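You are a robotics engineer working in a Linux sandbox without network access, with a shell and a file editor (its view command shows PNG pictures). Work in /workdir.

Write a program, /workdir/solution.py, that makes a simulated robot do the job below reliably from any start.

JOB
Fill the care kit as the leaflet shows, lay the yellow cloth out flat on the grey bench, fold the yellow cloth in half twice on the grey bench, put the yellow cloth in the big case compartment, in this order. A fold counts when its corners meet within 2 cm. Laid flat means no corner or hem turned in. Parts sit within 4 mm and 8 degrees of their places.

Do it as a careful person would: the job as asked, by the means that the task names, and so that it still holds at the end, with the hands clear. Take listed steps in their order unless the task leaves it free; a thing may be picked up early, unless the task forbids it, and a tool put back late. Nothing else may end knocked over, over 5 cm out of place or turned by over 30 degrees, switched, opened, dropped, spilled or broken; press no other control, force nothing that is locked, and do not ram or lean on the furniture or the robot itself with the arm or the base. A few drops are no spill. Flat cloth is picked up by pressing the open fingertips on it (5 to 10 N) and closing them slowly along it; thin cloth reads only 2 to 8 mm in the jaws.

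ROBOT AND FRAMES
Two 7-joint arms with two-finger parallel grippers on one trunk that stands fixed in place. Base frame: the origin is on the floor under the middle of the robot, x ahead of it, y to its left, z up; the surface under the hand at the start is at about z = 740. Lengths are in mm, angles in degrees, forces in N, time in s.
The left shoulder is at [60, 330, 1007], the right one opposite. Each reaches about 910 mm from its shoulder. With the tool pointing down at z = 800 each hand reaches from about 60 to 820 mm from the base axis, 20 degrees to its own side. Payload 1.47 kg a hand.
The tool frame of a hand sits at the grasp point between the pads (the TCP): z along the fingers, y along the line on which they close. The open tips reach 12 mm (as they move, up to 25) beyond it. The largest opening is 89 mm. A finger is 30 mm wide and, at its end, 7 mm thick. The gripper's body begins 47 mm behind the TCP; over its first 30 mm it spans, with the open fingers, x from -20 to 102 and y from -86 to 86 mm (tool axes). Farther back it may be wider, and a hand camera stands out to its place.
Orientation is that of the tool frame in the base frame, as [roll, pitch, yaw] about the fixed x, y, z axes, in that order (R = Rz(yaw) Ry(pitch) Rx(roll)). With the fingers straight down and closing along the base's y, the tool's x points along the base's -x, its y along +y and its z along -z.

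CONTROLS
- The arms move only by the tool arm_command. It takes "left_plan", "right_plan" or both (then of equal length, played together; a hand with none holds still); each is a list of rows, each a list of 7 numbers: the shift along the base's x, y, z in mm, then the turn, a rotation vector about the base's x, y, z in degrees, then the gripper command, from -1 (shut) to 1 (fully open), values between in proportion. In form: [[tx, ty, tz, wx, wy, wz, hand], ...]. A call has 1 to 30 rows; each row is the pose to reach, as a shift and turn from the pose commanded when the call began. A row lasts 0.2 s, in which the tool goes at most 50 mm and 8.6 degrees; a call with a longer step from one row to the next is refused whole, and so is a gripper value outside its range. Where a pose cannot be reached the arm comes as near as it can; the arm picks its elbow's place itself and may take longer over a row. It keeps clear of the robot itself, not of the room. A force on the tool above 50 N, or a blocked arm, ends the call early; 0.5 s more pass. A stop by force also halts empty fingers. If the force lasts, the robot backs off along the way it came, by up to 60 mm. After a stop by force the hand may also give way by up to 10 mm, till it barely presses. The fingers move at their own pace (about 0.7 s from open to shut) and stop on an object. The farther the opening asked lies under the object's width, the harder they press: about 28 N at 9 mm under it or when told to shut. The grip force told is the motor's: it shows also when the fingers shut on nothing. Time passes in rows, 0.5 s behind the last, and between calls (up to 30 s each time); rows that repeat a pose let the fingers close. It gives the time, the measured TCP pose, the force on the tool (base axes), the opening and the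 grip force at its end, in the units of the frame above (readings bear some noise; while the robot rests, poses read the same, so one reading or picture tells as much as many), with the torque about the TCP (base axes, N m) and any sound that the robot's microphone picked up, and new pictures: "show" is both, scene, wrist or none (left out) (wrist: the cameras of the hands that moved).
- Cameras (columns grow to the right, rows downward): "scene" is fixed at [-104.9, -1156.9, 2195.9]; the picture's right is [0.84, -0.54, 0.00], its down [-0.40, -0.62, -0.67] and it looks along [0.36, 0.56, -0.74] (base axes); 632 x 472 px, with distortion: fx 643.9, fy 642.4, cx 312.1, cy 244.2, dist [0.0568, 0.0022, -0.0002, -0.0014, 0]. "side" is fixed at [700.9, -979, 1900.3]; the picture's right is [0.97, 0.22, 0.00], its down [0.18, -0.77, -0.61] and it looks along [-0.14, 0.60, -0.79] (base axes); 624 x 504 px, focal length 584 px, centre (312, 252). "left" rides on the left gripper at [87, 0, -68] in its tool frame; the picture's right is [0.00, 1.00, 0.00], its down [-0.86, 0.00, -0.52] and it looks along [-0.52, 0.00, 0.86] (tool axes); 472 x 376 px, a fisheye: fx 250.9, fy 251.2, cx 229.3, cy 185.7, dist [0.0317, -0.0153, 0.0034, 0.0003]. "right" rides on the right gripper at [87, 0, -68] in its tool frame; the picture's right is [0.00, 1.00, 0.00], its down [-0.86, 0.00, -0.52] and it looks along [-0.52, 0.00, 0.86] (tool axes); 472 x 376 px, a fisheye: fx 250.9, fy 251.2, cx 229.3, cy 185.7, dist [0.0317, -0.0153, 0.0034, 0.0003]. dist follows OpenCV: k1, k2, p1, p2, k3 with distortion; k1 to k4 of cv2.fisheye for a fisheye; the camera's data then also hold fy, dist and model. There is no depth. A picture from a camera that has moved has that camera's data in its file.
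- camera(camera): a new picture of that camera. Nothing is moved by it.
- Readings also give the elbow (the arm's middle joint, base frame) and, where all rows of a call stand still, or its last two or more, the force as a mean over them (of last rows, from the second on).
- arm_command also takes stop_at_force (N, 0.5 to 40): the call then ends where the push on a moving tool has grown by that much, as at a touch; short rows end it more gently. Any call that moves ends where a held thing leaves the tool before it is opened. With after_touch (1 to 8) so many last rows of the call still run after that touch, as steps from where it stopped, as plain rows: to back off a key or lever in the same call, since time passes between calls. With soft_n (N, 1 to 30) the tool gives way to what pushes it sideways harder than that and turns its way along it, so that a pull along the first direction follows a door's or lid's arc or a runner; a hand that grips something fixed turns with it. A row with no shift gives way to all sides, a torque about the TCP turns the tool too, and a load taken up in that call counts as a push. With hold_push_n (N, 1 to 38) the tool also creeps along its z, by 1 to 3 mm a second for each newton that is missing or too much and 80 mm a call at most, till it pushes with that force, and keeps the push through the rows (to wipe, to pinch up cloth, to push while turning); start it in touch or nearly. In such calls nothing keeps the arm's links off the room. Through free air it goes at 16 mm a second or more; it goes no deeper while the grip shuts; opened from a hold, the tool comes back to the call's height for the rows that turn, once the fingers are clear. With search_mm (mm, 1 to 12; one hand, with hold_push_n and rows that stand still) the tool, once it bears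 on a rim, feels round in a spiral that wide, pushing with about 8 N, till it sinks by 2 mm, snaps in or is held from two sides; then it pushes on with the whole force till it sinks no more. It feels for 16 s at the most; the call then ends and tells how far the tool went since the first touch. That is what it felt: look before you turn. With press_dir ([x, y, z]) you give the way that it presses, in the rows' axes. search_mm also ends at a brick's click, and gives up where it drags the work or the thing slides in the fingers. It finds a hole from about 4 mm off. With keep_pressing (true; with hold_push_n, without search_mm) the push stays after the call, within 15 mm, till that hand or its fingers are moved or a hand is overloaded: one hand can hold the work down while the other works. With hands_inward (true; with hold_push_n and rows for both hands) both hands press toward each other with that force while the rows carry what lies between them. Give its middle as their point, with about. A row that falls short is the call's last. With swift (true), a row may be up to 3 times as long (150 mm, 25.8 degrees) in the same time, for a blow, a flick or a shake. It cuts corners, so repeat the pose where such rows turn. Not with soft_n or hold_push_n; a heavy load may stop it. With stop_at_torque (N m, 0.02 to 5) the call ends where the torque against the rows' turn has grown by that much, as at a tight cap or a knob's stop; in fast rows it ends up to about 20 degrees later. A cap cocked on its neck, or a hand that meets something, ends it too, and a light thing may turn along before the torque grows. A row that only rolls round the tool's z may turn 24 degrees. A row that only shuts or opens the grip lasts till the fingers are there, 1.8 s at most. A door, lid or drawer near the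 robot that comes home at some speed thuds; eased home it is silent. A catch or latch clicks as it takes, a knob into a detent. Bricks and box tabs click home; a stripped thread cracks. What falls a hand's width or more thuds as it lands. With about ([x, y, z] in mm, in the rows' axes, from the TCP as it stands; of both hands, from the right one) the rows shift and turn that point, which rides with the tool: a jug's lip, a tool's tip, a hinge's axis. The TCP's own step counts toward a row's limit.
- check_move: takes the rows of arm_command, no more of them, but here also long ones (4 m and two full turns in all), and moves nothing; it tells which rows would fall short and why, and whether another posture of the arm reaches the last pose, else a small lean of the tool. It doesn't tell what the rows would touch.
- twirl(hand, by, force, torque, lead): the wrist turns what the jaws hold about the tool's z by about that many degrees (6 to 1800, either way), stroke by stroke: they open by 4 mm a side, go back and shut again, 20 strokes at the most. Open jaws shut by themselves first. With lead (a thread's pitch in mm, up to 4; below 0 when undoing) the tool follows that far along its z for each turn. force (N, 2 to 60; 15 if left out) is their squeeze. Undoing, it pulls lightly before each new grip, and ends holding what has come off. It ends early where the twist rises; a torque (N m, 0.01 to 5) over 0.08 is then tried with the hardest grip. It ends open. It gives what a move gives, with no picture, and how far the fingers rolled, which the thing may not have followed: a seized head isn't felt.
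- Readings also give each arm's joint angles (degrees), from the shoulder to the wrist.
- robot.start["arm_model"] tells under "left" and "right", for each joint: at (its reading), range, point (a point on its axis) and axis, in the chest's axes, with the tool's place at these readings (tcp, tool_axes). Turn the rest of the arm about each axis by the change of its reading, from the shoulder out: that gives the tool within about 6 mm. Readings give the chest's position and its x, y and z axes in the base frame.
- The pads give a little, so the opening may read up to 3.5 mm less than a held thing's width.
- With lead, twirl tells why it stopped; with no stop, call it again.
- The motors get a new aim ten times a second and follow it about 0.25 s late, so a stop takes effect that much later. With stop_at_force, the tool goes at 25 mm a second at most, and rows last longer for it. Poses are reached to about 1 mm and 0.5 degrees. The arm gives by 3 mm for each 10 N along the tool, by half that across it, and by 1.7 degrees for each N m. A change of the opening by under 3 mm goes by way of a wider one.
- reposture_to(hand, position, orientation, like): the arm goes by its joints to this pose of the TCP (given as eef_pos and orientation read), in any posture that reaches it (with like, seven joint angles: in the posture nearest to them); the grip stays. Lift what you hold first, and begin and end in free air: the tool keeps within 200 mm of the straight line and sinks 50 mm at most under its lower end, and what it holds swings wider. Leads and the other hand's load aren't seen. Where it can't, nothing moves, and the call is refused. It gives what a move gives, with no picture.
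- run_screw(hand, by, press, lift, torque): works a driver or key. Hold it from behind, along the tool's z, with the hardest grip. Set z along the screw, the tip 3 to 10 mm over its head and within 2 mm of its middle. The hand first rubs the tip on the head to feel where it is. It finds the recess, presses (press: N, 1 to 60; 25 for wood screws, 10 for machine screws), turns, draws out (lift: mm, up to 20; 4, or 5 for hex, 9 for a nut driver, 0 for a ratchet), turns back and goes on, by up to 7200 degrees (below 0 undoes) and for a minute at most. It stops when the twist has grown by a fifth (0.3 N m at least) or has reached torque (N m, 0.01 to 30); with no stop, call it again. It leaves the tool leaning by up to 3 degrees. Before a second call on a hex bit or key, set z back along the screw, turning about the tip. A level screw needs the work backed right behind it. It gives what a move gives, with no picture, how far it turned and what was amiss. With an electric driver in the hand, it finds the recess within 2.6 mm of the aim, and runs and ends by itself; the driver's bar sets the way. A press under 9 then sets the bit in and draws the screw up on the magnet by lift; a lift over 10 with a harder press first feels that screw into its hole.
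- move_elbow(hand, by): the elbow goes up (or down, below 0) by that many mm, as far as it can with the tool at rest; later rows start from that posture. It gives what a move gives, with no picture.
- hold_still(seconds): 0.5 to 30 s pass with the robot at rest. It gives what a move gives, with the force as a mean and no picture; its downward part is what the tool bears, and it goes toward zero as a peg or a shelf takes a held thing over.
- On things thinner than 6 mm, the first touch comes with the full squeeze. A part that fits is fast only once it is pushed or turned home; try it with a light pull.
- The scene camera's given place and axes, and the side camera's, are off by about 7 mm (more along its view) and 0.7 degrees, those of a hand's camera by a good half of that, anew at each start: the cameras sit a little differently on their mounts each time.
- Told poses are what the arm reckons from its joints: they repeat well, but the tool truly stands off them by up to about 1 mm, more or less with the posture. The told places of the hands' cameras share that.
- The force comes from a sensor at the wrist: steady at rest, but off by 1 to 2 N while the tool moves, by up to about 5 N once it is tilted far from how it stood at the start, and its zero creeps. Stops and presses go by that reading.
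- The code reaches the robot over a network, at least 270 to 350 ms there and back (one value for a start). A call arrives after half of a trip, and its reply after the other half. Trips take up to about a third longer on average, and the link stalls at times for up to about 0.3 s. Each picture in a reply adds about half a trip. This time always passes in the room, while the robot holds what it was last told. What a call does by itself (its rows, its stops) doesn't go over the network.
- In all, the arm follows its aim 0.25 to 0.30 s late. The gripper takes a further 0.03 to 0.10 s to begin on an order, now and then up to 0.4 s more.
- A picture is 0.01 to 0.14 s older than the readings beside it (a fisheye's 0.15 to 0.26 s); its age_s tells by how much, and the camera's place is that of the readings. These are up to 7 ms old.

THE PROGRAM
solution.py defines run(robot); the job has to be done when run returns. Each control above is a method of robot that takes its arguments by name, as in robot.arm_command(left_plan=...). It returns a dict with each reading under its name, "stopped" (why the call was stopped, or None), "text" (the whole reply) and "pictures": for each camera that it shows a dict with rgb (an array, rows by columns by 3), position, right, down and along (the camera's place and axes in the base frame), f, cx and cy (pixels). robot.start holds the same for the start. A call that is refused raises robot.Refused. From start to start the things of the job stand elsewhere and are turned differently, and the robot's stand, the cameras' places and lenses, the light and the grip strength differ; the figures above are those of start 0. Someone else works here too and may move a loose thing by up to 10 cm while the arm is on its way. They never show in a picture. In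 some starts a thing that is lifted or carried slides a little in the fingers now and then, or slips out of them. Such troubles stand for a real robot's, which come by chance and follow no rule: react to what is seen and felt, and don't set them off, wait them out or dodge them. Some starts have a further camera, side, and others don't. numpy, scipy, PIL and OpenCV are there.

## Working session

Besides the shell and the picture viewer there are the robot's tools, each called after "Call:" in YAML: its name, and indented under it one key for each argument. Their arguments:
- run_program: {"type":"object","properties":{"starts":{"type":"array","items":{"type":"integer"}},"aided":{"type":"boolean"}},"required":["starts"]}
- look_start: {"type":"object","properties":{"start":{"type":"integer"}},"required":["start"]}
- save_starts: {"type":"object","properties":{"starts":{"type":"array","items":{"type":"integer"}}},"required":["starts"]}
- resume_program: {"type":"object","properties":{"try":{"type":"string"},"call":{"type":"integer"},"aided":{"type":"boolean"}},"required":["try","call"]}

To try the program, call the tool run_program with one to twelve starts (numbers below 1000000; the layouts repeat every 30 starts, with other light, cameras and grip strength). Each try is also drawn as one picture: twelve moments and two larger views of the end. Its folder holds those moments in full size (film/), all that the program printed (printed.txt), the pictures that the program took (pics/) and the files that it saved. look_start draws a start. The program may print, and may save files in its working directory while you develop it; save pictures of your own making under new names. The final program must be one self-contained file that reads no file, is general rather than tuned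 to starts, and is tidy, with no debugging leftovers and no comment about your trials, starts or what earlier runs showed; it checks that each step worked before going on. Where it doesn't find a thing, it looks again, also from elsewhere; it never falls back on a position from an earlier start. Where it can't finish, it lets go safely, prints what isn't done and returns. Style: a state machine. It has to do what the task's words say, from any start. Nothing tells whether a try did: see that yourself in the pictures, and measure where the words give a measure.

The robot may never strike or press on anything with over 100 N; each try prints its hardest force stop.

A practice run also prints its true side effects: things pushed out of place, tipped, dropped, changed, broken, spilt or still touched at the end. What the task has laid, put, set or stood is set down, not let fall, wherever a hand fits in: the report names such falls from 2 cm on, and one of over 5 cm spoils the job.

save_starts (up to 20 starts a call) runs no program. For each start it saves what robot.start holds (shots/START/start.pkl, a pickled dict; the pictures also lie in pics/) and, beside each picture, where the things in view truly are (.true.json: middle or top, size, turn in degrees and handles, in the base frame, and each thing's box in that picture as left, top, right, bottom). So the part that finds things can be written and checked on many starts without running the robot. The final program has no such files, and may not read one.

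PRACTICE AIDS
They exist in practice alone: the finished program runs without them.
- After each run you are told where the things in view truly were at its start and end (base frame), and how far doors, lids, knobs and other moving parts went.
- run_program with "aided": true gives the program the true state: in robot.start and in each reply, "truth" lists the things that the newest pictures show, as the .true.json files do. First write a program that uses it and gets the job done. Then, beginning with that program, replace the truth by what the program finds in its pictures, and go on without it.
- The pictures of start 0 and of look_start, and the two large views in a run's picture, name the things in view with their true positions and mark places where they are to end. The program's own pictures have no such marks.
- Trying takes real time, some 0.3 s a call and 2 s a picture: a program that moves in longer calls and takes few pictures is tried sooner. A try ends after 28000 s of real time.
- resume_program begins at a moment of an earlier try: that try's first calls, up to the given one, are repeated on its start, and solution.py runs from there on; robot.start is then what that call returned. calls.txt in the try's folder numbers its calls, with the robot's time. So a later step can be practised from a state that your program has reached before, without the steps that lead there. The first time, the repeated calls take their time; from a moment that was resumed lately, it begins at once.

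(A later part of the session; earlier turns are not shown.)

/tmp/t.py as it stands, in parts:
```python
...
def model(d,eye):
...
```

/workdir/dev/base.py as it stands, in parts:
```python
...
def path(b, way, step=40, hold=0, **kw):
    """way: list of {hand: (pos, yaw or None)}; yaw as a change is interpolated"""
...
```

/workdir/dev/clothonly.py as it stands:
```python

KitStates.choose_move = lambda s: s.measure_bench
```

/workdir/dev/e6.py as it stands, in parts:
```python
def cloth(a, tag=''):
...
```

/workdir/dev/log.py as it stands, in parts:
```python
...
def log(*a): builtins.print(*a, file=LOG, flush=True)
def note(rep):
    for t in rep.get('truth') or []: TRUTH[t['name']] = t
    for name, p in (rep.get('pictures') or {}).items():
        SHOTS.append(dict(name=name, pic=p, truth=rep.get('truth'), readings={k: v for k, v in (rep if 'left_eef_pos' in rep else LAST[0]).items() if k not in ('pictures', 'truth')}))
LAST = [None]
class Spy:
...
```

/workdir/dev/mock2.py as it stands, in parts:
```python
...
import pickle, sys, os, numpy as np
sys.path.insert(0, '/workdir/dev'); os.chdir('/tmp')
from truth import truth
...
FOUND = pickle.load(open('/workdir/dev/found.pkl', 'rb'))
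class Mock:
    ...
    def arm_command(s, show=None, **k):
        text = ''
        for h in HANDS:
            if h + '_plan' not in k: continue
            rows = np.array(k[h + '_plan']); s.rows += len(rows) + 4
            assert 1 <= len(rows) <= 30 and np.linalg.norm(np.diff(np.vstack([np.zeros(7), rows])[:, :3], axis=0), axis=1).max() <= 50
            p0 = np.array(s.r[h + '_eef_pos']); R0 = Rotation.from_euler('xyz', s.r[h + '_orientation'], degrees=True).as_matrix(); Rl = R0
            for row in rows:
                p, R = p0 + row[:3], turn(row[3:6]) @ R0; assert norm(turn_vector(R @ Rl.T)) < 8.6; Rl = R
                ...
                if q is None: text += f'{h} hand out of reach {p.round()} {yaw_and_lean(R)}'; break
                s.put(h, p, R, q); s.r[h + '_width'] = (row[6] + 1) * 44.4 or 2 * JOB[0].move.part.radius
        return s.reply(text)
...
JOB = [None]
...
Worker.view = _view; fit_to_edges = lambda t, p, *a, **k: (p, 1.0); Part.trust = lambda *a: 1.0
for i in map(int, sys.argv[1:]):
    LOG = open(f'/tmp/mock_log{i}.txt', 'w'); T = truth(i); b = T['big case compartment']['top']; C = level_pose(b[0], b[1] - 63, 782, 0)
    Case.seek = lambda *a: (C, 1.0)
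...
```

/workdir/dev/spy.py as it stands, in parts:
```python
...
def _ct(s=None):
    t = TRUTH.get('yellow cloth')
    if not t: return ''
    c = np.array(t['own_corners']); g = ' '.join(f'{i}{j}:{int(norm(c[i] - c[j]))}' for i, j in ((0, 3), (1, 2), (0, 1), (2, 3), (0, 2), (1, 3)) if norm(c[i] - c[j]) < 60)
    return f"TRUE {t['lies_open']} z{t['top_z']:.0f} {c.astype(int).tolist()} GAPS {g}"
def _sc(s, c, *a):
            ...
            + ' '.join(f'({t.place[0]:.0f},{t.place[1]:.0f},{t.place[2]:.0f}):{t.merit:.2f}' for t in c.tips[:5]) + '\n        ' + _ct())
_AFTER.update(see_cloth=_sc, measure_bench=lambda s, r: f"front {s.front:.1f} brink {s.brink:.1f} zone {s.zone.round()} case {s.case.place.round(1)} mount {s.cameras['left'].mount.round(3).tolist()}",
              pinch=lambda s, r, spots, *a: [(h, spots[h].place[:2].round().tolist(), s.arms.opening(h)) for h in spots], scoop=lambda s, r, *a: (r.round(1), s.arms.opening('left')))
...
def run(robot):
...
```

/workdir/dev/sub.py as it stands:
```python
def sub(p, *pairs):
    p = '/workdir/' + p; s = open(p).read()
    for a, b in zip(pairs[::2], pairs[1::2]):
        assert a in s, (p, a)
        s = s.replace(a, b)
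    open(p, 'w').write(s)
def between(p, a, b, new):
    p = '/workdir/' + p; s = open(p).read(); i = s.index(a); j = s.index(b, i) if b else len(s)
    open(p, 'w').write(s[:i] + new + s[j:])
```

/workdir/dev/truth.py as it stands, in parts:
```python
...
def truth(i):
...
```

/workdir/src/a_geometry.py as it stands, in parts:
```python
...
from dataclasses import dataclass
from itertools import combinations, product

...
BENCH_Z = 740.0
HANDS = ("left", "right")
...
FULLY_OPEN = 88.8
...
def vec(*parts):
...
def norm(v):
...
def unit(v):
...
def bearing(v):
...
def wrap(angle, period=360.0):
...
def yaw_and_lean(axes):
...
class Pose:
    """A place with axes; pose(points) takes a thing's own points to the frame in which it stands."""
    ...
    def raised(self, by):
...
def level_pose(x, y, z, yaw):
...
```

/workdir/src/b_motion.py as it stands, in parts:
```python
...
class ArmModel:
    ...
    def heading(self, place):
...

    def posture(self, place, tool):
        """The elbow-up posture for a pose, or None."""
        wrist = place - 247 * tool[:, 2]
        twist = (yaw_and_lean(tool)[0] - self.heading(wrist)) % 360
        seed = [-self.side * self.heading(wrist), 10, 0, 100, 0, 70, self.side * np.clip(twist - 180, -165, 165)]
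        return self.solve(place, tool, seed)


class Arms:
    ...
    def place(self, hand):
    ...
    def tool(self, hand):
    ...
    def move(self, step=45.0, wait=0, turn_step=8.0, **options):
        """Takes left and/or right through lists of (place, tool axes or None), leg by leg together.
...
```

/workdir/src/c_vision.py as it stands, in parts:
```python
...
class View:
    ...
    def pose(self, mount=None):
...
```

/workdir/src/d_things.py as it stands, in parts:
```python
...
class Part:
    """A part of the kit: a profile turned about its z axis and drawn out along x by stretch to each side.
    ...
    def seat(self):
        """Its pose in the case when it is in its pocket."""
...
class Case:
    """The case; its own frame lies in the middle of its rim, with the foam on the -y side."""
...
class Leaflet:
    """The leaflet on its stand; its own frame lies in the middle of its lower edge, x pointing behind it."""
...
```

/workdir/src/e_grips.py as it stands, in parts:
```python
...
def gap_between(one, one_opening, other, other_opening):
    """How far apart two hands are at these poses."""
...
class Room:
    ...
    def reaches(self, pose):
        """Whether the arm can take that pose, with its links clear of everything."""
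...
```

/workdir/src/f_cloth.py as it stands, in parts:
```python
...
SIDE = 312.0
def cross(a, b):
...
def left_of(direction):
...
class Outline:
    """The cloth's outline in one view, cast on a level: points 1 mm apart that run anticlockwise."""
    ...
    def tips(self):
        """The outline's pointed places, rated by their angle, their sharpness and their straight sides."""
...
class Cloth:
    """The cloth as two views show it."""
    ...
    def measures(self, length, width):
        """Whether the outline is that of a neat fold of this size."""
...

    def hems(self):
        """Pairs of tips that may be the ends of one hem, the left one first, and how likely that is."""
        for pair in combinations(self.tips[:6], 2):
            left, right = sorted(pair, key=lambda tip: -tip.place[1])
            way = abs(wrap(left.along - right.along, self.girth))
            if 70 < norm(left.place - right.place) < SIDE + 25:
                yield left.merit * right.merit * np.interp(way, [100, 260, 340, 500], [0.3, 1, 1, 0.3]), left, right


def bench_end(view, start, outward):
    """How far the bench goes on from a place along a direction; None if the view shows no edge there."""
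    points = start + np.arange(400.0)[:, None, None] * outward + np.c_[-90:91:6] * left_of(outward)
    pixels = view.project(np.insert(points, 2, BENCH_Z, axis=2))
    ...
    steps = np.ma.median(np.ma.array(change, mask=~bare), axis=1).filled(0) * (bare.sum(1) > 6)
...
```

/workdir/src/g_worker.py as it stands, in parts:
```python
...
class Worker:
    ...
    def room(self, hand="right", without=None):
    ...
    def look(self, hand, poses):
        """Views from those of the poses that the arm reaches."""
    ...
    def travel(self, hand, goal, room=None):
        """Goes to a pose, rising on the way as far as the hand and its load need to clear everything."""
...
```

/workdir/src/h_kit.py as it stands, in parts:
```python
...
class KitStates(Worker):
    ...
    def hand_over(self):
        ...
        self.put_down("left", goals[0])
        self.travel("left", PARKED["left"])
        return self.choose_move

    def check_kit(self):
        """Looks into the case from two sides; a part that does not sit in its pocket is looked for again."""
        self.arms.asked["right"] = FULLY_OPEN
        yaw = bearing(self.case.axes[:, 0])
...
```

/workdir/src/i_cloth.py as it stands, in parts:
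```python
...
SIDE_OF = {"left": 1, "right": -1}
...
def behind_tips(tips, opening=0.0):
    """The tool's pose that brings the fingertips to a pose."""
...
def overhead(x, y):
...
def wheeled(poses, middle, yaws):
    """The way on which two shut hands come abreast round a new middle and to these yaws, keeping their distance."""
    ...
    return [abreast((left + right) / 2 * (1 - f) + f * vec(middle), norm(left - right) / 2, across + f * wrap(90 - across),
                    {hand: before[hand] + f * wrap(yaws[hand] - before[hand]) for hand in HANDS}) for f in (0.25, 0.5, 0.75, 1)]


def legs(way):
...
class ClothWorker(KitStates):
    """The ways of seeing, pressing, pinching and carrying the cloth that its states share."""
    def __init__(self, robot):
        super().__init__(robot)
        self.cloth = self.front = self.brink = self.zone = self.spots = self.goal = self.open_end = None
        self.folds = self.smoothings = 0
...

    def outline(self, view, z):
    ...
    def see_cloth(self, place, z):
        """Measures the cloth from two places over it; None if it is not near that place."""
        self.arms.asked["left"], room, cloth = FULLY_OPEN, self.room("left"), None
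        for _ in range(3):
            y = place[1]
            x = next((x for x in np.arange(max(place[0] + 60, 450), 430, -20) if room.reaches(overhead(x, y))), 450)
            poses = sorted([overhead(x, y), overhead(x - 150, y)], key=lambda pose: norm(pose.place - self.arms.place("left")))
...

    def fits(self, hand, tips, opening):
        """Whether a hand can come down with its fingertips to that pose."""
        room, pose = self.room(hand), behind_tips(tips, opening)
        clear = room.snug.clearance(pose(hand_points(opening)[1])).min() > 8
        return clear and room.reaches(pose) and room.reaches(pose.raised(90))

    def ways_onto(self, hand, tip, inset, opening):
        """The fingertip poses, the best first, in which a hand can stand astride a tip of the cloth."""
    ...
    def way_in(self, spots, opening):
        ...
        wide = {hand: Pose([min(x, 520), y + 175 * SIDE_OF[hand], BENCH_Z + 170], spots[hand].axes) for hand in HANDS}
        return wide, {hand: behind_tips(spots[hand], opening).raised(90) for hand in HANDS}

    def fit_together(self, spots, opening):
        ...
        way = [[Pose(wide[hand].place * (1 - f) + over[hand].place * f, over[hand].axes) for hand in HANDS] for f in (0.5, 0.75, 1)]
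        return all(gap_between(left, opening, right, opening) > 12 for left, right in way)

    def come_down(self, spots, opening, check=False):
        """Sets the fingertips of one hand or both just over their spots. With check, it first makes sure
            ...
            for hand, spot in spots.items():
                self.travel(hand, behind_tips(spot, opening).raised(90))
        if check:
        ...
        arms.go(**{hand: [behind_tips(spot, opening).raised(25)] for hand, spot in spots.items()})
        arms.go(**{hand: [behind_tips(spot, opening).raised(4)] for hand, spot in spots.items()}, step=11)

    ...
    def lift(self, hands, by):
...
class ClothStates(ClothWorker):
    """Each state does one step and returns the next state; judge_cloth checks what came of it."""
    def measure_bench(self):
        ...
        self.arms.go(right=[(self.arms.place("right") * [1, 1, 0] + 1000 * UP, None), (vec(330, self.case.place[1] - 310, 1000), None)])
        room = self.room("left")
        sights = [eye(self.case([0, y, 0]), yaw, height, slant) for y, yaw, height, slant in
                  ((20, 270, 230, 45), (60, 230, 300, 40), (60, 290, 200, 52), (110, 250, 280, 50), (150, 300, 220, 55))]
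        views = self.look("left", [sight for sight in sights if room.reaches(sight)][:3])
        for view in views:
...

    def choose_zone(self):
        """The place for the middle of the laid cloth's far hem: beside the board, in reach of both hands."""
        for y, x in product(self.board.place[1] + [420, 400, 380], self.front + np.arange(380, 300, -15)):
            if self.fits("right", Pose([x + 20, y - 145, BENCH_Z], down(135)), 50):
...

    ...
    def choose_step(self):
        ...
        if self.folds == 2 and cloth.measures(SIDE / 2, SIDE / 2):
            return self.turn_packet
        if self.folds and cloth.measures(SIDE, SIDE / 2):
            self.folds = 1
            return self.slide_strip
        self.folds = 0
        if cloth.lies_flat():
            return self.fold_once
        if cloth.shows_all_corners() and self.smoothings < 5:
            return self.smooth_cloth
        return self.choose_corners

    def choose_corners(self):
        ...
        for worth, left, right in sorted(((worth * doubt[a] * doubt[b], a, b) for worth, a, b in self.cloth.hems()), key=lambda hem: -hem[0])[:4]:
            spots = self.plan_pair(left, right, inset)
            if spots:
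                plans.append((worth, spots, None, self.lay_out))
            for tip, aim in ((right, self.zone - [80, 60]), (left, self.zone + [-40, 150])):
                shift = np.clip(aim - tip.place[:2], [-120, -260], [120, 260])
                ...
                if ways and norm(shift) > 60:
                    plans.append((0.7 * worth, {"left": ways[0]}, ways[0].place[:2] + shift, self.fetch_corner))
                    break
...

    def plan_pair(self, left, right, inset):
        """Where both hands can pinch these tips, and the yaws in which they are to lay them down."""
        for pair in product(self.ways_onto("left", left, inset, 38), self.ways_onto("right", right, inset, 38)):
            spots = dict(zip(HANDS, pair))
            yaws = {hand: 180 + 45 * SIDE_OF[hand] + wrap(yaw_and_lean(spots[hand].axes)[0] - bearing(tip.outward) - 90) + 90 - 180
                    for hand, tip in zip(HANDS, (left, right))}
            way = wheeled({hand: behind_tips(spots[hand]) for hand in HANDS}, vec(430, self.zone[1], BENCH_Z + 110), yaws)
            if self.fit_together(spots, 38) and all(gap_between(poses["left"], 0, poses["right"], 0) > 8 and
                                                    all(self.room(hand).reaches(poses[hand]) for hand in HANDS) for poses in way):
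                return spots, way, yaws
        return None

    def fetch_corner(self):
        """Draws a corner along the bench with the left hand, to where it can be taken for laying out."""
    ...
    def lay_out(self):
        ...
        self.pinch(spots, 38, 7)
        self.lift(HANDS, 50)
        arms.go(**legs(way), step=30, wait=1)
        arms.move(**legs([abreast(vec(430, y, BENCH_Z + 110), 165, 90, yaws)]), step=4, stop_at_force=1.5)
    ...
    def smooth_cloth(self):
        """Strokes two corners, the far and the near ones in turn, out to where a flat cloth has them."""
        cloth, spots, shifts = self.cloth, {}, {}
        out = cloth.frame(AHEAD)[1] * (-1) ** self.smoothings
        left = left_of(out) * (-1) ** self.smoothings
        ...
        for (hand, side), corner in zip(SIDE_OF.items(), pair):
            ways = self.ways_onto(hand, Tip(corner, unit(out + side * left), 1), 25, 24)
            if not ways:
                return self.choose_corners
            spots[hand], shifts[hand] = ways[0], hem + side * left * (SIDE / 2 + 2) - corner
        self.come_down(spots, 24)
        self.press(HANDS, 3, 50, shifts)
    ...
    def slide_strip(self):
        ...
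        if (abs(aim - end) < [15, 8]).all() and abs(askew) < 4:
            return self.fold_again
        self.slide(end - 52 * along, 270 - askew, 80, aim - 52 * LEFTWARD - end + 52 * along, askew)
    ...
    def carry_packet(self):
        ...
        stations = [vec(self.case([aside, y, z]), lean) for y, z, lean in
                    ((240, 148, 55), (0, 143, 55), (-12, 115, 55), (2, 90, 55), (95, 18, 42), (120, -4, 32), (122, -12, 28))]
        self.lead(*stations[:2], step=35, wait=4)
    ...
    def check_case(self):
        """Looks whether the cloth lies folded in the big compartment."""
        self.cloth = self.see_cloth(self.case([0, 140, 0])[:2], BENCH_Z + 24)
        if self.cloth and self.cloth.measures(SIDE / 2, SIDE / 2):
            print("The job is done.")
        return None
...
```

```bash
cd /workdir; export OMP_NUM_THREADS=1; python - <<'E'
import sys; sys.path.insert(0,'/workdir/dev')
from sub import *
sub('src/b_motion.py', '''    def posture(self, place, tool):
        """The elbow-up posture for a pose, or None."""
        wrist = place - 247 * tool[:, 2]
        twist = (yaw_and_lean(tool)[0] - self.heading(wrist)) % 360
        seed = [-self.side * self.heading(wrist), 10, 0, 100, 0, 70, self.side * np.clip(twist - 180, -165, 165)]
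''', '''    def twist(self, place, tool):
        """How far the last joint is wound at a pose; it cannot pass from 360 on to 0."""
        return (yaw_and_lean(tool)[0] - self.heading(place - 247 * tool[:, 2])) % 360

    def posture(self, place, tool):
        """The elbow-up posture for a pose, or None."""
        seed = [-self.side * self.heading(place - 247 * tool[:, 2]), 10, 0, 100, 0, 70,
                self.side * np.clip(self.twist(place, tool) - 180, -165, 165)]
''')
between('src/i_cloth.py', '    def plan_pair', '    def fetch_corner', '''    def plan_pair(self, left, right, inset):
        """Where both hands can pinch these tips, the way on which they then come abreast, and their yaws there."""
        for pair in product(self.ways_onto("left", left, inset, 38), self.ways_onto("right", right, inset, 38)):
            spots = dict(zip(HANDS, pair))
            yaws = {hand: 45 * SIDE_OF[hand] + yaw_and_lean(spots[hand].axes)[0] - bearing(tip.outward)
                    for hand, tip in zip(HANDS, (left, right))}
            way = wheeled({hand: behind_tips(spots[hand]).raised(70) for hand in HANDS}, vec(430, self.zone[1], BENCH_Z + 110), yaws)
            if self.fit_together(spots, 38) and self.can_go(way):
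                return spots, way, yaws
        return None

''')
sub('src/i_cloth.py', '''    def come_down(''', '''    def can_go(self, way):
        """Whether two shut hands can go a way together without meeting or winding a wrist right round."""
        for hand, poses in legs(way).items():
            twists = [self.arms.model[hand].twist(*pose) for pose in poses]
            if abs(np.diff(twists)).max() > 180 or not all(map(self.rooms[hand].reaches, poses)):
                return False
        return all(gap_between(poses["left"], 0, poses["right"], 0) > 8 for poses in way)

    def come_down(''', 'for f in (0.25, 0.5, 0.75, 1)]', 'for f in np.linspace(0, 1, 5)]',
'''        self.lift(HANDS, 50)
''', '', 'room, pose = self.room(hand), behind', 'room, pose = self.rooms[hand], behind',
'''        self.arms.asked["left"], room, cloth = FULLY_OPEN, self.room("left"), None''', '''        self.arms.asked["left"], room, cloth = FULLY_OPEN, self.rooms["left"], None''',
'''        room = self.room("left")
        sights''', '''        self.rooms = {hand: self.room(hand) for hand in HANDS}
        sights''', 'if room.reaches(sight)]', 'if self.rooms["left"].reaches(sight)]', 'self.cloth = self.front =', 'self.cloth = self.rooms = self.front =',
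'opening).raised(4)', 'opening).raised(3)',
'((240, 148, 55), (0, 143, 55), (-12, 115, 55), (2, 90, 55), (95, 18, 42), (120, -4, 32), (122, -12, 28))', '((240, 148, 55), (0, 143, 55), (-14, 115, 55), (-2, 90, 55), (91, 18, 42), (117, -4, 32), (119, -12, 28))',
'''        self.cloth = self.see_cloth(self.case([0, 140, 0])[:2], BENCH_Z + 24)
        if self.cloth and self.cloth.measures(SIDE / 2, SIDE / 2):
''', '''        self.travel("left", PARKED["left"])
        self.arms.asked["right"] = FULLY_OPEN
        views = self.look("right", [eye(self.case([x, 63, -20]), 150, 270, 20) for x in (-50, 40)])
        self.cloth = Cloth(*(self.outline(view, BENCH_Z + 24) for view in views))
        if self.cloth.measures(SIDE / 2, SIDE / 2):
''', '''            spots = self.plan_pair(left, right, inset)
''', '''            spots = self.plan_pair(left, right, inset)
''')
between('src/f_cloth.py', '    def hems', '\n\ndef bench_end', '''    def hems(self):
        """Pairs of tips that may be the ends of one hem, for the left and the right hand, and what each is worth.
        A hem with the cloth beyond it is worth less, since laying it out turns the cloth over."""
        for left, right in permutations(self.tips[:6], 2):
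            span, way = (left.place - right.place)[:2], abs(wrap(left.along - right.along, self.girth))
            behind = cross(span, self.middle - right.place[:2]) > 0
            if 70 < norm(span) < SIDE + 25 and unit(span)[1] > (-0.4 if behind else 0.4):
                yield left.merit * right.merit * np.interp(way, [100, 260, 340, 500], [0.3, 1, 1, 0.3]) * (1 if behind else 0.5), left, right
''')
sub('src/a_geometry.py', 'combinations', 'permutations')
sub('dev/spy.py', "_AFTER.update(", "_AFTER.update(check_case=lambda s, r: _sc(s, s.cloth), ")
E
cat > dev/mock3.py <<'E'
"""Kinematic stand-in for the cloth states"""
exec(open('/workdir/dev/mock2.py').read().split('for i in map')[0].replace('or 2 * JOB[0].move.part.radius', 'or 2.0'))
SHAPE = [None]
def fake(poly, eye):
    o = Outline.__new__(Outline); poly = np.array(poly, float)
    if cv2.contourArea(np.float32(poly), True) < 0: poly = poly[::-1]
    o.points = ndimage.gaussian_filter1d(np.vstack([np.linspace(a, b, int(norm(b - a)), endpoint=False) for a, b in zip(poly, np.roll(poly, -1, 0))]), 2, axis=0, mode='wrap')
    o.seen = np.ones(len(o.points), bool); o.eye = eye; o.z = 742; o.area = cv2.contourArea(np.float32(poly)); return o
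ClothWorker.outline = lambda s, v, z: fake(SHAPE[0], v.hand_pose([87, 0, -68]))
rect = lambda m, a, b: [vec(m) + vec(x * a, y * b) / 2 for x, y in ((-1, -1), (1, -1), (1, 1), (-1, 1))]
def hook(name, shape):
    f = getattr(ClothStates, name)
    def g(s):
        r = f(s); SHAPE[0] = shape(s); return r
    g.__name__ = name; setattr(ClothStates, name, g)
def fetched(s):
    P = np.array(SHAPE[0]); k = np.argmin(norm(P - s.spots['left'].place[:2])); p = s.arms.place('left')[:2]
    P[k] = p + 20 * unit(p - P.mean(0)); return P
hook('fetch_corner', fetched); hook('lay_out', lambda s: rect(s.zone - [135, 0], 300, 290)); hook('smooth_cloth', lambda s: rect(s.goal, 312, 312 if s.smoothings > 1 else 295))
hook('fold_once', lambda s: rect(s.goal, 156, 312)); hook('slide_strip', lambda s: rect(s.goal, 156, 312)); hook('fold_again', lambda s: rect(s.goal, 156, 156)); hook('turn_packet', lambda s: rect(s.goal, 156, 156))
for arg in sys.argv[1:]:
    i, *d = map(int, arg.split(',')); d = vec(d or [0, 0])
    LOG = open(f'/tmp/mock_log{i}.txt', 'w'); T = truth(i); b = T['big case compartment']['top']; C = level_pose(b[0] + d[0], b[1] - 63 + d[1], 782, 0)
    c = np.array(T['yellow cloth']['own_corners'], float)[:, :2] + d; n = unit(left_of(c[3] - c[2]))
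    SHAPE[0] = [c[2], (c[2] + c[3]) / 2 + n * 70, c[3], (c[3] + c[0]) / 2 + [15, 25], c[0], c[0] + [-15, 20], c[0] + [-10, 45], c[0] + [10, 60], (c[0] + c[2]) / 2 + [30, 10]]
    Case.seek = lambda *a: (C, 1.0); L = Pose(*FOUND[i]['leaflet']) if i in FOUND and not d.any() else C @ Pose([320, 30, -42]); Leaflet.seek = lambda *a: (L, 1.0)
    Part.seek = lambda s, *a: (C @ s.seat(), 1.0)
    bench_end = lambda v, start, out: start[0] - C.place[0] + 153 if out[0] else C.place[1] + 845 - start[1]
    m = Mock(i); t = time.time(); _print = lambda *a: None; run(m); LOG.close()
    lines = open(f'/tmp/mock_log{i}.txt').read().split('\n')
    sys.stdout.write(f'{arg} {C.place[:2].round()} rows {m.rows} cpu {time.time()-t:.0f} ' + ' | '.join(l[6:90] if 'CRASH' not in l else '\n'.join(lines[k:k+24]) for k, l in enumerate(lines) if 'PRINT' in l) + ' ' + ' '.join(l[6:12] for l in lines if l.startswith(('STATE fe', 'STATE lay', 'STATE sm'))) + ' ' + ''.join(l[l.index('zone'):][:17] for l in lines if 'zone' in l)[:17] + '\n'); sys.stdout.flush()
E
./mk clothonly; python dev/mock3.py 0 1 2 8
```

```text
0 [ 343. -400.] rows 996 cpu 2 measure_bench: the left hand fell short | measure_bench: the left hand fell short | measure_bench: the left hand fell short | measure_bench: the left hand fell short | measure_bench: the left hand fell short | measure_bench: the left hand fell short | Not done: recover  
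1 [ 443. -300.] rows 1924 cpu 3 The job is done. fetch_ lay_ou smooth smooth zonezone [670. 12
2 [ 493. -350.] rows 2017 cpu 4 The job is done. fetch_ lay_ou smooth smooth zonezone [705.  7
8 [ 443. -200.] rows 2359 cpu 6 smooth_cloth: the right hand fell short | The job is done. fetch_ fetch_ fetch_ fetch_ lay_ou smooth smooth smooth zonezone [625. 22
```

```bash
cd /workdir; grep -B4 -m1 "PRINT" /tmp/mock_log0.txt | cut -c1-220; grep "STATE\|> \|PRINT\|reach" /tmp/mock_log8.txt | sed -n '8,60p' | grep -v "STATE \(judge\|choose_step\|rest\)" | cut -c1-250
```

```text
  #13 [0.0 r0] arm_com   R [330.0, -710.0, 1000.0] y70 j7 57 w88.8 F[0.0, 0.0, 0.0] 
  #14 [0.0 r0] arm_com   L [343.0, -307.5, 967.1] y-90 j7 153 w88.8 F[0.0, 0.0, 0.0] 
  #15 [0.0 r0] arm_com   L [393.5, -151.2, 1026.0] y-110 j7 113 w88.8 F[0.0, 0.0, 0.0] 
  #16 [0.0 r0] arm_com   L [301.6, -141.0, 985.4] y-70 j7 170 w88.8 F[0.0, 0.0, 0.0]  left hand out of reach [ 290. -140.  980.] (np.float64(-65.0), array([ 10.15016173, -20.4915647 ]))
PRINT measure_bench: the left hand fell short
STATE measure_bench
STATE choose_zone
   > measure_bench front 290.0 brink 645.0 zone [625. 220.] case [ 443. -200.  782.] mount [0.0, 0.0, 0.0, 0.0, 0.0, 0.0] cpu0.2
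STATE find_cloth
   > see_cloth f0 cover 0.25 whole True len [208, 91, 248, 185] rag 67.8 clip 84.2 quad [[458, 244], [659, 295], [667, 385], [422, 425]] tips (541,265,742):0.65 (670,416,742):0.61 (659,295,742):0.35 (424,381,742):0.01 (449,421,742):0.01
STATE choose_corners
STATE fetch_corner
   > pinch [('left', [551.0, 287.0], 2.0)] cpu0.1
   > see_cloth f0 cover 0.33 whole True len [234, 90, 255, 335] rag 58.4 clip 69.1 quad [[518, 108], [659, 295], [667, 385], [415, 427]] tips (670,416,742):0.61 (559,162,742):0.35 (424,381,742):0.01 (449,421,742):0.01
STATE choose_corners
STATE fetch_corner
   > pinch [('left', [654.0, 398.0], 2.0)] cpu0.0
   > see_cloth f0 cover 0.26 whole True len [292, 143, 162, 152] rag 40.0 clip 29.0 quad [[402, 415], [568, 175], [654, 289], [554, 417]] tips (659,295,742):0.96 (584,398,742):0.50 (559,162,742):0.35 (424,381,742):0.01 (449,421,742):0.01
STATE choose_corners
STATE fetch_corner
   > pinch [('left', [635.0, 292.0], 2.0)] cpu0.0
   > see_cloth f0 cover 0.15 whole True len [311, 78, 200, 182] rag 50.2 clip 51.0 quad [[405, 428], [541, 149], [600, 199], [585, 398]] tips (584,398,742):0.52 (424,381,742):0.01 (449,421,742):0.01
STATE choose_corners
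STATE fetch_corner
   > pinch [('left', [567.0, 382.0], 2.0)] cpu0.1
   > see_cloth f0 cover 0.07 whole True len [283, 13, 136, 179] rag 34.4 clip 0.3 quad [[451, 412], [526, 140], [536, 147], [570, 278]] tips (559,162,742):0.39 (530,124,742):0.35 (522,137,742):0.31 (505,338,742):0.04
STATE choose_corners
STATE lay_out
   > pinch [('left', [488.0, 321.0], 2.0), ('right', [536.0, 170.0], 2.0)] cpu0.1
   > see_cloth f0 cover 0.89 whole True len [300, 290, 300, 290] rag 0.8 clip 1.1 quad [[340, 75], [640, 75], [640, 365], [340, 365]] tips (640,365,742):0.99 (340,365,742):0.99 (340,75,742):0.99 (640,75,742):0.99
STATE smooth_cloth
   > see_cloth f0 cover 0.95 whole True len [312, 295, 312, 295] rag 0.8 clip 1.1 quad [[334, 72], [646, 73], [646, 368], [334, 367]] tips (334,368,742):0.99 (334,73,742):0.99 (646,73,742):0.99 (646,367,742):0.99
STATE smooth_cloth
  #85 [0.0 r0] arm_com   L [351.7, 349.8, 855.3] y-45 j7 130 w24.0 F[0.0, 0.0, 0.0] R [351.7, 45.0, 910.0] y60 j7 172 w24.0 F[0.0, 0.0, 0.0]  right hand out of reach [352.  45. 910.] (np.float64(52.50000079850284), array([-6.32832154e-38, -6.32832154
PRINT smooth_cloth: the right hand fell short
STATE recover
STATE find_cloth
   > see_cloth f0 cover 0.95 whole True len [312, 295, 312, 295] rag 0.8 clip 1.1 quad [[334, 72], [646, 73], [646, 368], [334, 367]] tips (334,368,742):0.99 (334,73,742):0.99 (646,73,742):0.99 (646,367,742):0.99
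STATE smooth_cloth
   > see_cloth f0 cover 1.00 whole True len [312, 312, 312, 312] rag 0.8 clip 1.1 quad [[334, 64], [646, 64], [646, 376], [334, 376]] tips (334,64,742):0.99 (646,64,742):0.99 (646,376,742):0.99 (334,376,742):0.99
STATE fold_once
   > pinch [('left', [490.0, 358.0], 2.0), ('right', [490.0, 82.0], 2.0)] cpu0.1
```

```bash
cd /workdir; export OMP_NUM_THREADS=1; python - <<'E'
import sys; sys.path.insert(0,'/workdir/dev')
from sub import *
sub('src/i_cloth.py', '''        return clear and room.reaches(pose) and room.reaches(pose.raised(90))
''', '''        return clear and self.reaches(hand, pose) and self.reaches(hand, pose.raised(80))
''', '''    def fits(self''', '''    def reaches(self, hand, pose):
        return 22 < self.arms.model[hand].twist(*pose) < 338 and self.rooms[hand].reaches(pose)

    def fits(self''', 'opening).raised(90) for hand in HANDS}', 'opening).raised(80) for hand in HANDS}', 'behind_tips(spot, opening).raised(90))', 'behind_tips(spot, opening).raised(80))',
'''        return all(gap_between(left, opening, right, opening) > 12 for left, right in way)''',
'''        return (all(self.reaches(hand, wide[hand]) for hand in HANDS) and
                all(gap_between(left, opening, right, opening) > 12 for left, right in way))''',
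'not all(map(self.rooms[hand].reaches, poses))', 'not all(self.reaches(hand, pose) for pose in poses)',
'if self.rooms["left"].reaches(sight)]', 'if self.reaches("left", sight)]', '(60, 290, 200, 52)', '(60, 255, 200, 52)', '(150, 300, 220, 55)', '(150, 225, 220, 55)',
'''        self.arms.asked["left"], room, cloth = FULLY_OPEN, self.rooms["left"], None''', '''        self.arms.asked["left"], cloth = FULLY_OPEN, None''', 'if room.reaches(overhead(x, y))', 'if self.reaches("left", overhead(x, y))',
'self.zone - [80, 60]', 'self.zone - [100, 110]', 'self.front + np.arange(380, 300, -15)):', 'np.arange(min(self.front + 380, 660), self.front + 298, -8)):',
'''        cloth, spots, shifts = self.cloth, {}, {}
''', '''        cloth, ways, shifts = self.cloth, {}, {}
''', '''            ways = self.ways_onto(hand, Tip(corner, unit(out + side * left), 1), 25, 24)
            if not ways:
                return self.choose_corners
            spots[hand], shifts[hand] = ways[0], hem + side * left * (SIDE / 2 + 2) - corner
''', '''            ways[hand] = self.ways_onto(hand, Tip(corner, unit(out + side * left), 1), 25, 24)
            shifts[hand] = hem + side * left * (SIDE / 2 + 2) - corner
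        spots = next((spots for spots in (dict(zip(HANDS, pair)) for pair in product(*ways.values())) if self.fit_together(spots, 50)), None)
        if not spots:
            return self.choose_corners
''')
E
./mk clothonly; python dev/mock3.py $(seq 0 29) 2,0,150 2,0,100 2,0,-50 0,0,200
```

```text
0 [ 343. -400.] rows 1928 cpu 3 The job is done. fetch_ lay_ou smooth smooth zonezone [570.  2
1 [ 443. -300.] rows 1995 cpu 3 The job is done. fetch_ lay_ou smooth smooth zonezone [660. 12
2 [ 493. -350.] rows 1231 cpu 4 gather_cloth: no corner of the cloth can be taken | gather_cloth: no corner of the cloth can be taken | gather_cloth: no corner of the cloth can be taken | gather_cloth: no corner of the cloth can be taken | gather_cloth: no corner of the cloth can be taken | gather_cloth: no corner of the cloth can be taken | Not done: recover fetch_ fetch_ fetch_ fetch_ fetch_ zonezone [660.  7
3 [ 343. -250.] rows 2164 cpu 3 The job is done. fetch_ fetch_ fetch_ lay_ou smooth smooth zonezone [570. 17
4 [ 343. -350.] rows 2221 cpu 3 The job is done. fetch_ fetch_ fetch_ lay_ou smooth smooth zonezone [570.  7
5 [ 343. -250.] rows 2265 cpu 3 The job is done. fetch_ fetch_ fetch_ lay_ou smooth smooth zonezone [570. 17
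6 [ 343. -350.] rows 1847 cpu 2 The job is done. lay_ou smooth smooth zonezone [570.  7
7 [ 343. -250.] rows 2005 cpu 3 The job is done. fetch_ lay_ou smooth smooth zonezone [570. 17
8 [ 443. -200.] rows 1911 cpu 3 The job is done. fetch_ lay_ou smooth smooth zonezone [636. 22
9 [ 393. -350.] rows 1814 cpu 3 The job is done. lay_ou smooth smooth zonezone [620.  7
10 [ 443. -250.] rows 2367 cpu 4 The job is done. fetch_ fetch_ fetch_ fetch_ lay_ou smooth smooth zonezone [660. 17
11 [ 443. -250.] rows 2296 cpu 4 The job is done. fetch_ fetch_ fetch_ lay_ou smooth smooth zonezone [660. 17
12 [ 393. -250.] rows 1893 cpu 3 The job is done. fetch_ lay_ou smooth smooth zonezone [620. 17
13 [ 343. -350.] rows 1927 cpu 3 The job is done. lay_ou smooth smooth zonezone [570.  7
14 [ 343. -300.] rows 1388 cpu 4 gather_cloth: no corner of the cloth can be taken | gather_cloth: no corner of the cloth can be taken | gather_cloth: no corner of the cloth can be taken | gather_cloth: no corner of the cloth can be taken | gather_cloth: no corner of the cloth can be taken | gather_cloth: no corner of the cloth can be taken | Not done: recover fetch_ fetch_ fetch_ fetch_ fetch_ fetch_ zonezone [570. 12
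15 [ 443. -350.] rows 756 cpu 2 gather_cloth: no corner of the cloth can be taken | gather_cloth: no corner of the cloth can be taken | gather_cloth: no corner of the cloth can be taken | gather_cloth: no corner of the cloth can be taken | gather_cloth: no corner of the cloth can be taken | gather_cloth: no corner of the cloth can be taken | Not done: recover fetch_ fetch_ zonezone [660.  7
16 [ 343. -350.] rows 1897 cpu 3 The job is done. lay_ou smooth smooth zonezone [570.  7
17 [ 443. -350.] rows 2006 cpu 3 The job is done. fetch_ lay_ou smooth smooth zonezone [660.  7
18 [ 393. -250.] rows 1871 cpu 4 The job is done. lay_ou smooth smooth zonezone [620. 17
19 [ 343. -250.] rows 1860 cpu 3 The job is done. lay_ou smooth smooth zonezone [570. 17
20 [ 393. -250.] rows 1991 cpu 3 The job is done. fetch_ lay_ou smooth smooth zonezone [620. 17
21 [ 393. -300.] rows 1875 cpu 3 The job is done. lay_ou smooth smooth zonezone [620. 12
22 [ 443. -250.] rows 712 cpu 2 gather_cloth: no corner of the cloth can be taken | gather_cloth: no corner of the cloth can be taken | gather_cloth: no corner of the cloth can be taken | gather_cloth: no corner of the cloth can be taken | gather_cloth: no corner of the cloth can be taken | gather_cloth: no corner of the cloth can be taken | Not done: recover fetch_ fetch_ zonezone [660. 17
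23 [ 393. -250.] rows 2035 cpu 3 The job is done. fetch_ fetch_ lay_ou smooth smooth zonezone [620. 17
24 [ 393. -350.] rows 1817 cpu 2 The job is done. lay_ou smooth smooth zonezone [620.  7
25 [ 343. -250.] rows 1770 cpu 3 The job is done. lay_ou smooth smooth zonezone [570. 17
26 [ 443. -250.] rows 1992 cpu 3 The job is done. fetch_ lay_ou smooth smooth zonezone [660. 17
27 [ 343. -400.] rows 1916 cpu 3 The job is done. lay_ou smooth smooth zonezone [570.  2
28 [ 393. -350.] rows 1811 cpu 1 The job is done. lay_ou smooth smooth zonezone [620.  7
29 [ 343. -400.] rows 1823 cpu 1 The job is done. lay_ou smooth smooth zonezone [570.  2
2,0,150 [ 493. -200.] rows 1140 cpu 3 gather_cloth: no corner of the cloth can be taken | gather_cloth: no corner of the cloth can be taken | gather_cloth: no corner of the cloth can be taken | gather_cloth: no corner of the cloth can be taken | gather_cloth: no corner of the cloth can be taken | gather_cloth: no corner of the cloth can be taken | Not done: recover fetch_ fetch_ fetch_ fetch_ zonezone [644. 20
2,0,100 [ 493. -250.] rows 1229 cpu 3 gather_cloth: no corner of the cloth can be taken | gather_cloth: no corner of the cloth can be taken | gather_cloth: no corner of the cloth can be taken | gather_cloth: no corner of the cloth can be taken | gather_cloth: no corner of the cloth can be taken | gather_cloth: no corner of the cloth can be taken | Not done: recover fetch_ fetch_ fetch_ fetch_ fetch_ zonezone [660. 17
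2,0,-50 [ 493. -400.] rows 1983 cpu 2 The job is done. fetch_ lay_ou smooth smooth zonezone [660.  2
0,0,200 [ 343. -200.] rows 1899 cpu 2 The job is done. fetch_ lay_ou smooth smooth zonezone [570. 22
```

```bash
cd /workdir; export OMP_NUM_THREADS=1; cat > dev/why.py <<'E'

_pp0 = ClothStates.plan_pair
def _plan_pair(s, l, r, inset):
    res = _pp0(s, l, r, inset)
    if not res:
        wl, wr = s.ways_onto('left', l, inset, 38), s.ways_onto('right', r, inset, 38)
        log('   WHY', l.place.round(), round(bearing(l.outward)), r.place.round(), round(bearing(r.outward)), [round(yaw_and_lean(w.axes)[0]) for w in wl], [round(yaw_and_lean(w.axes)[0]) for w in wr], 'together', sum(s.fit_together(dict(zip(HANDS, p)), 38) for p in product(wl, wr)))
    return res
ClothStates.plan_pair = _plan_pair
E
./mk clothonly why; python dev/mock3.py 3 10 15 22 2 >/dev/null; for i in 3 10 15 22 2; do grep "WHY\|STATE fetch" /tmp/mock_log$i.txt | head -5; echo; done
```

```text
   WHY [658. 398. 742.] 56 [658. 281. 742.] -37 [-124, 56, -144, -104, 36, 76] [] together 0
   WHY [658. 398. 742.] 56 [546. 247. 742.] -105 [-124, 56, -144, -104, 36, 76] [] together 0
   WHY [658. 281. 742.] -37 [546. 247. 742.] -105 [143, -37, 123, 163, -57] [] together 0
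   WHY [658. 281. 742.] -37 [412. 306. 742.] -118 [143, -37, 123, 163, -57] [] together 0
STATE fetch_corner

   WHY [693. 366. 742.] -43 [476. 339. 742.] -106 [137, -43, 117, 157, -63, -23] [] together 0
   WHY [711. 487. 742.] 59 [476. 339. 742.] -106 [-121, 59, -141, -101, 39, 79] [] together 0
   WHY [711. 487. 742.] 59 [693. 366. 742.] -43 [-121, 59, -141, -101, 39, 79] [] together 0
   WHY [711. 487. 742.] 59 [573. 340. 742.] -102 [-121, 59, -141, -101, 39, 79] [] together 0
STATE fetch_corner

   WHY [694. 371. 742.] 67 [620. 192. 742.] -95 [-113, 67, -133, -93, 47, 87] [] together 0
   WHY [694. 371. 742.] 67 [722. 255. 742.] -22 [-113, 67, -133, -93, 47, 87] [] together 0
   WHY [722. 255. 742.] -22 [620. 192. 742.] -95 [158, 138, 178, -42] [] together 0
   WHY [722. 255. 742.] -22 [471. 251. 742.] -118 [158, 138, 178, -42] [] together 0
STATE fetch_corner

   WHY [657. 418. 742.] 61 [663. 300. 742.] -33 [-119, 61, -139, -99, 41, 81] [] together 0
   WHY [657. 418. 742.] 61 [552. 258. 742.] -99 [-119, 61, -139, -99, 41, 81] [] together 0
   WHY [663. 300. 742.] -33 [414. 295. 742.] -114 [147, -33, 127, 167, -53] [] together 0
   WHY [663. 300. 742.] -33 [552. 258. 742.] -99 [147, -33, 127, 167, -53] [] together 0
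STATE fetch_corner

   WHY [778. 366. 742.] 75 [702. 161. 742.] -89 [-105, 75, -125, -85, 55, 95] [] together 0
   WHY [806. 239. 742.] -20 [702. 161. 742.] -89 [] [] together 0
   WHY [778. 366. 742.] 75 [806. 239. 742.] -20 [-105, 75, -125, -85, 55, 95] [] together 0
   WHY [806. 239. 742.] -20 [567. 182. 742.] -112 [] [] together 0
STATE fetch_corner
```

```bash
cd /workdir; python - <<'E'
import sys; sys.path.insert(0,'/workdir/dev')
from sub import *
sub('dev/log.py', "            note(rep)\n", "            note(rep)\n            if (rep.get('clock') or 0) > LIMIT[0]: raise TimeoutError('dev limit')\n", "LAST = [None]", "LAST = [None]; LIMIT = [1e9]")
open('/workdir/dev/clothonly.py','a').write('LIMIT[0] = 600\n')
E
./mk clothonly why
```

```text
(no output)
```

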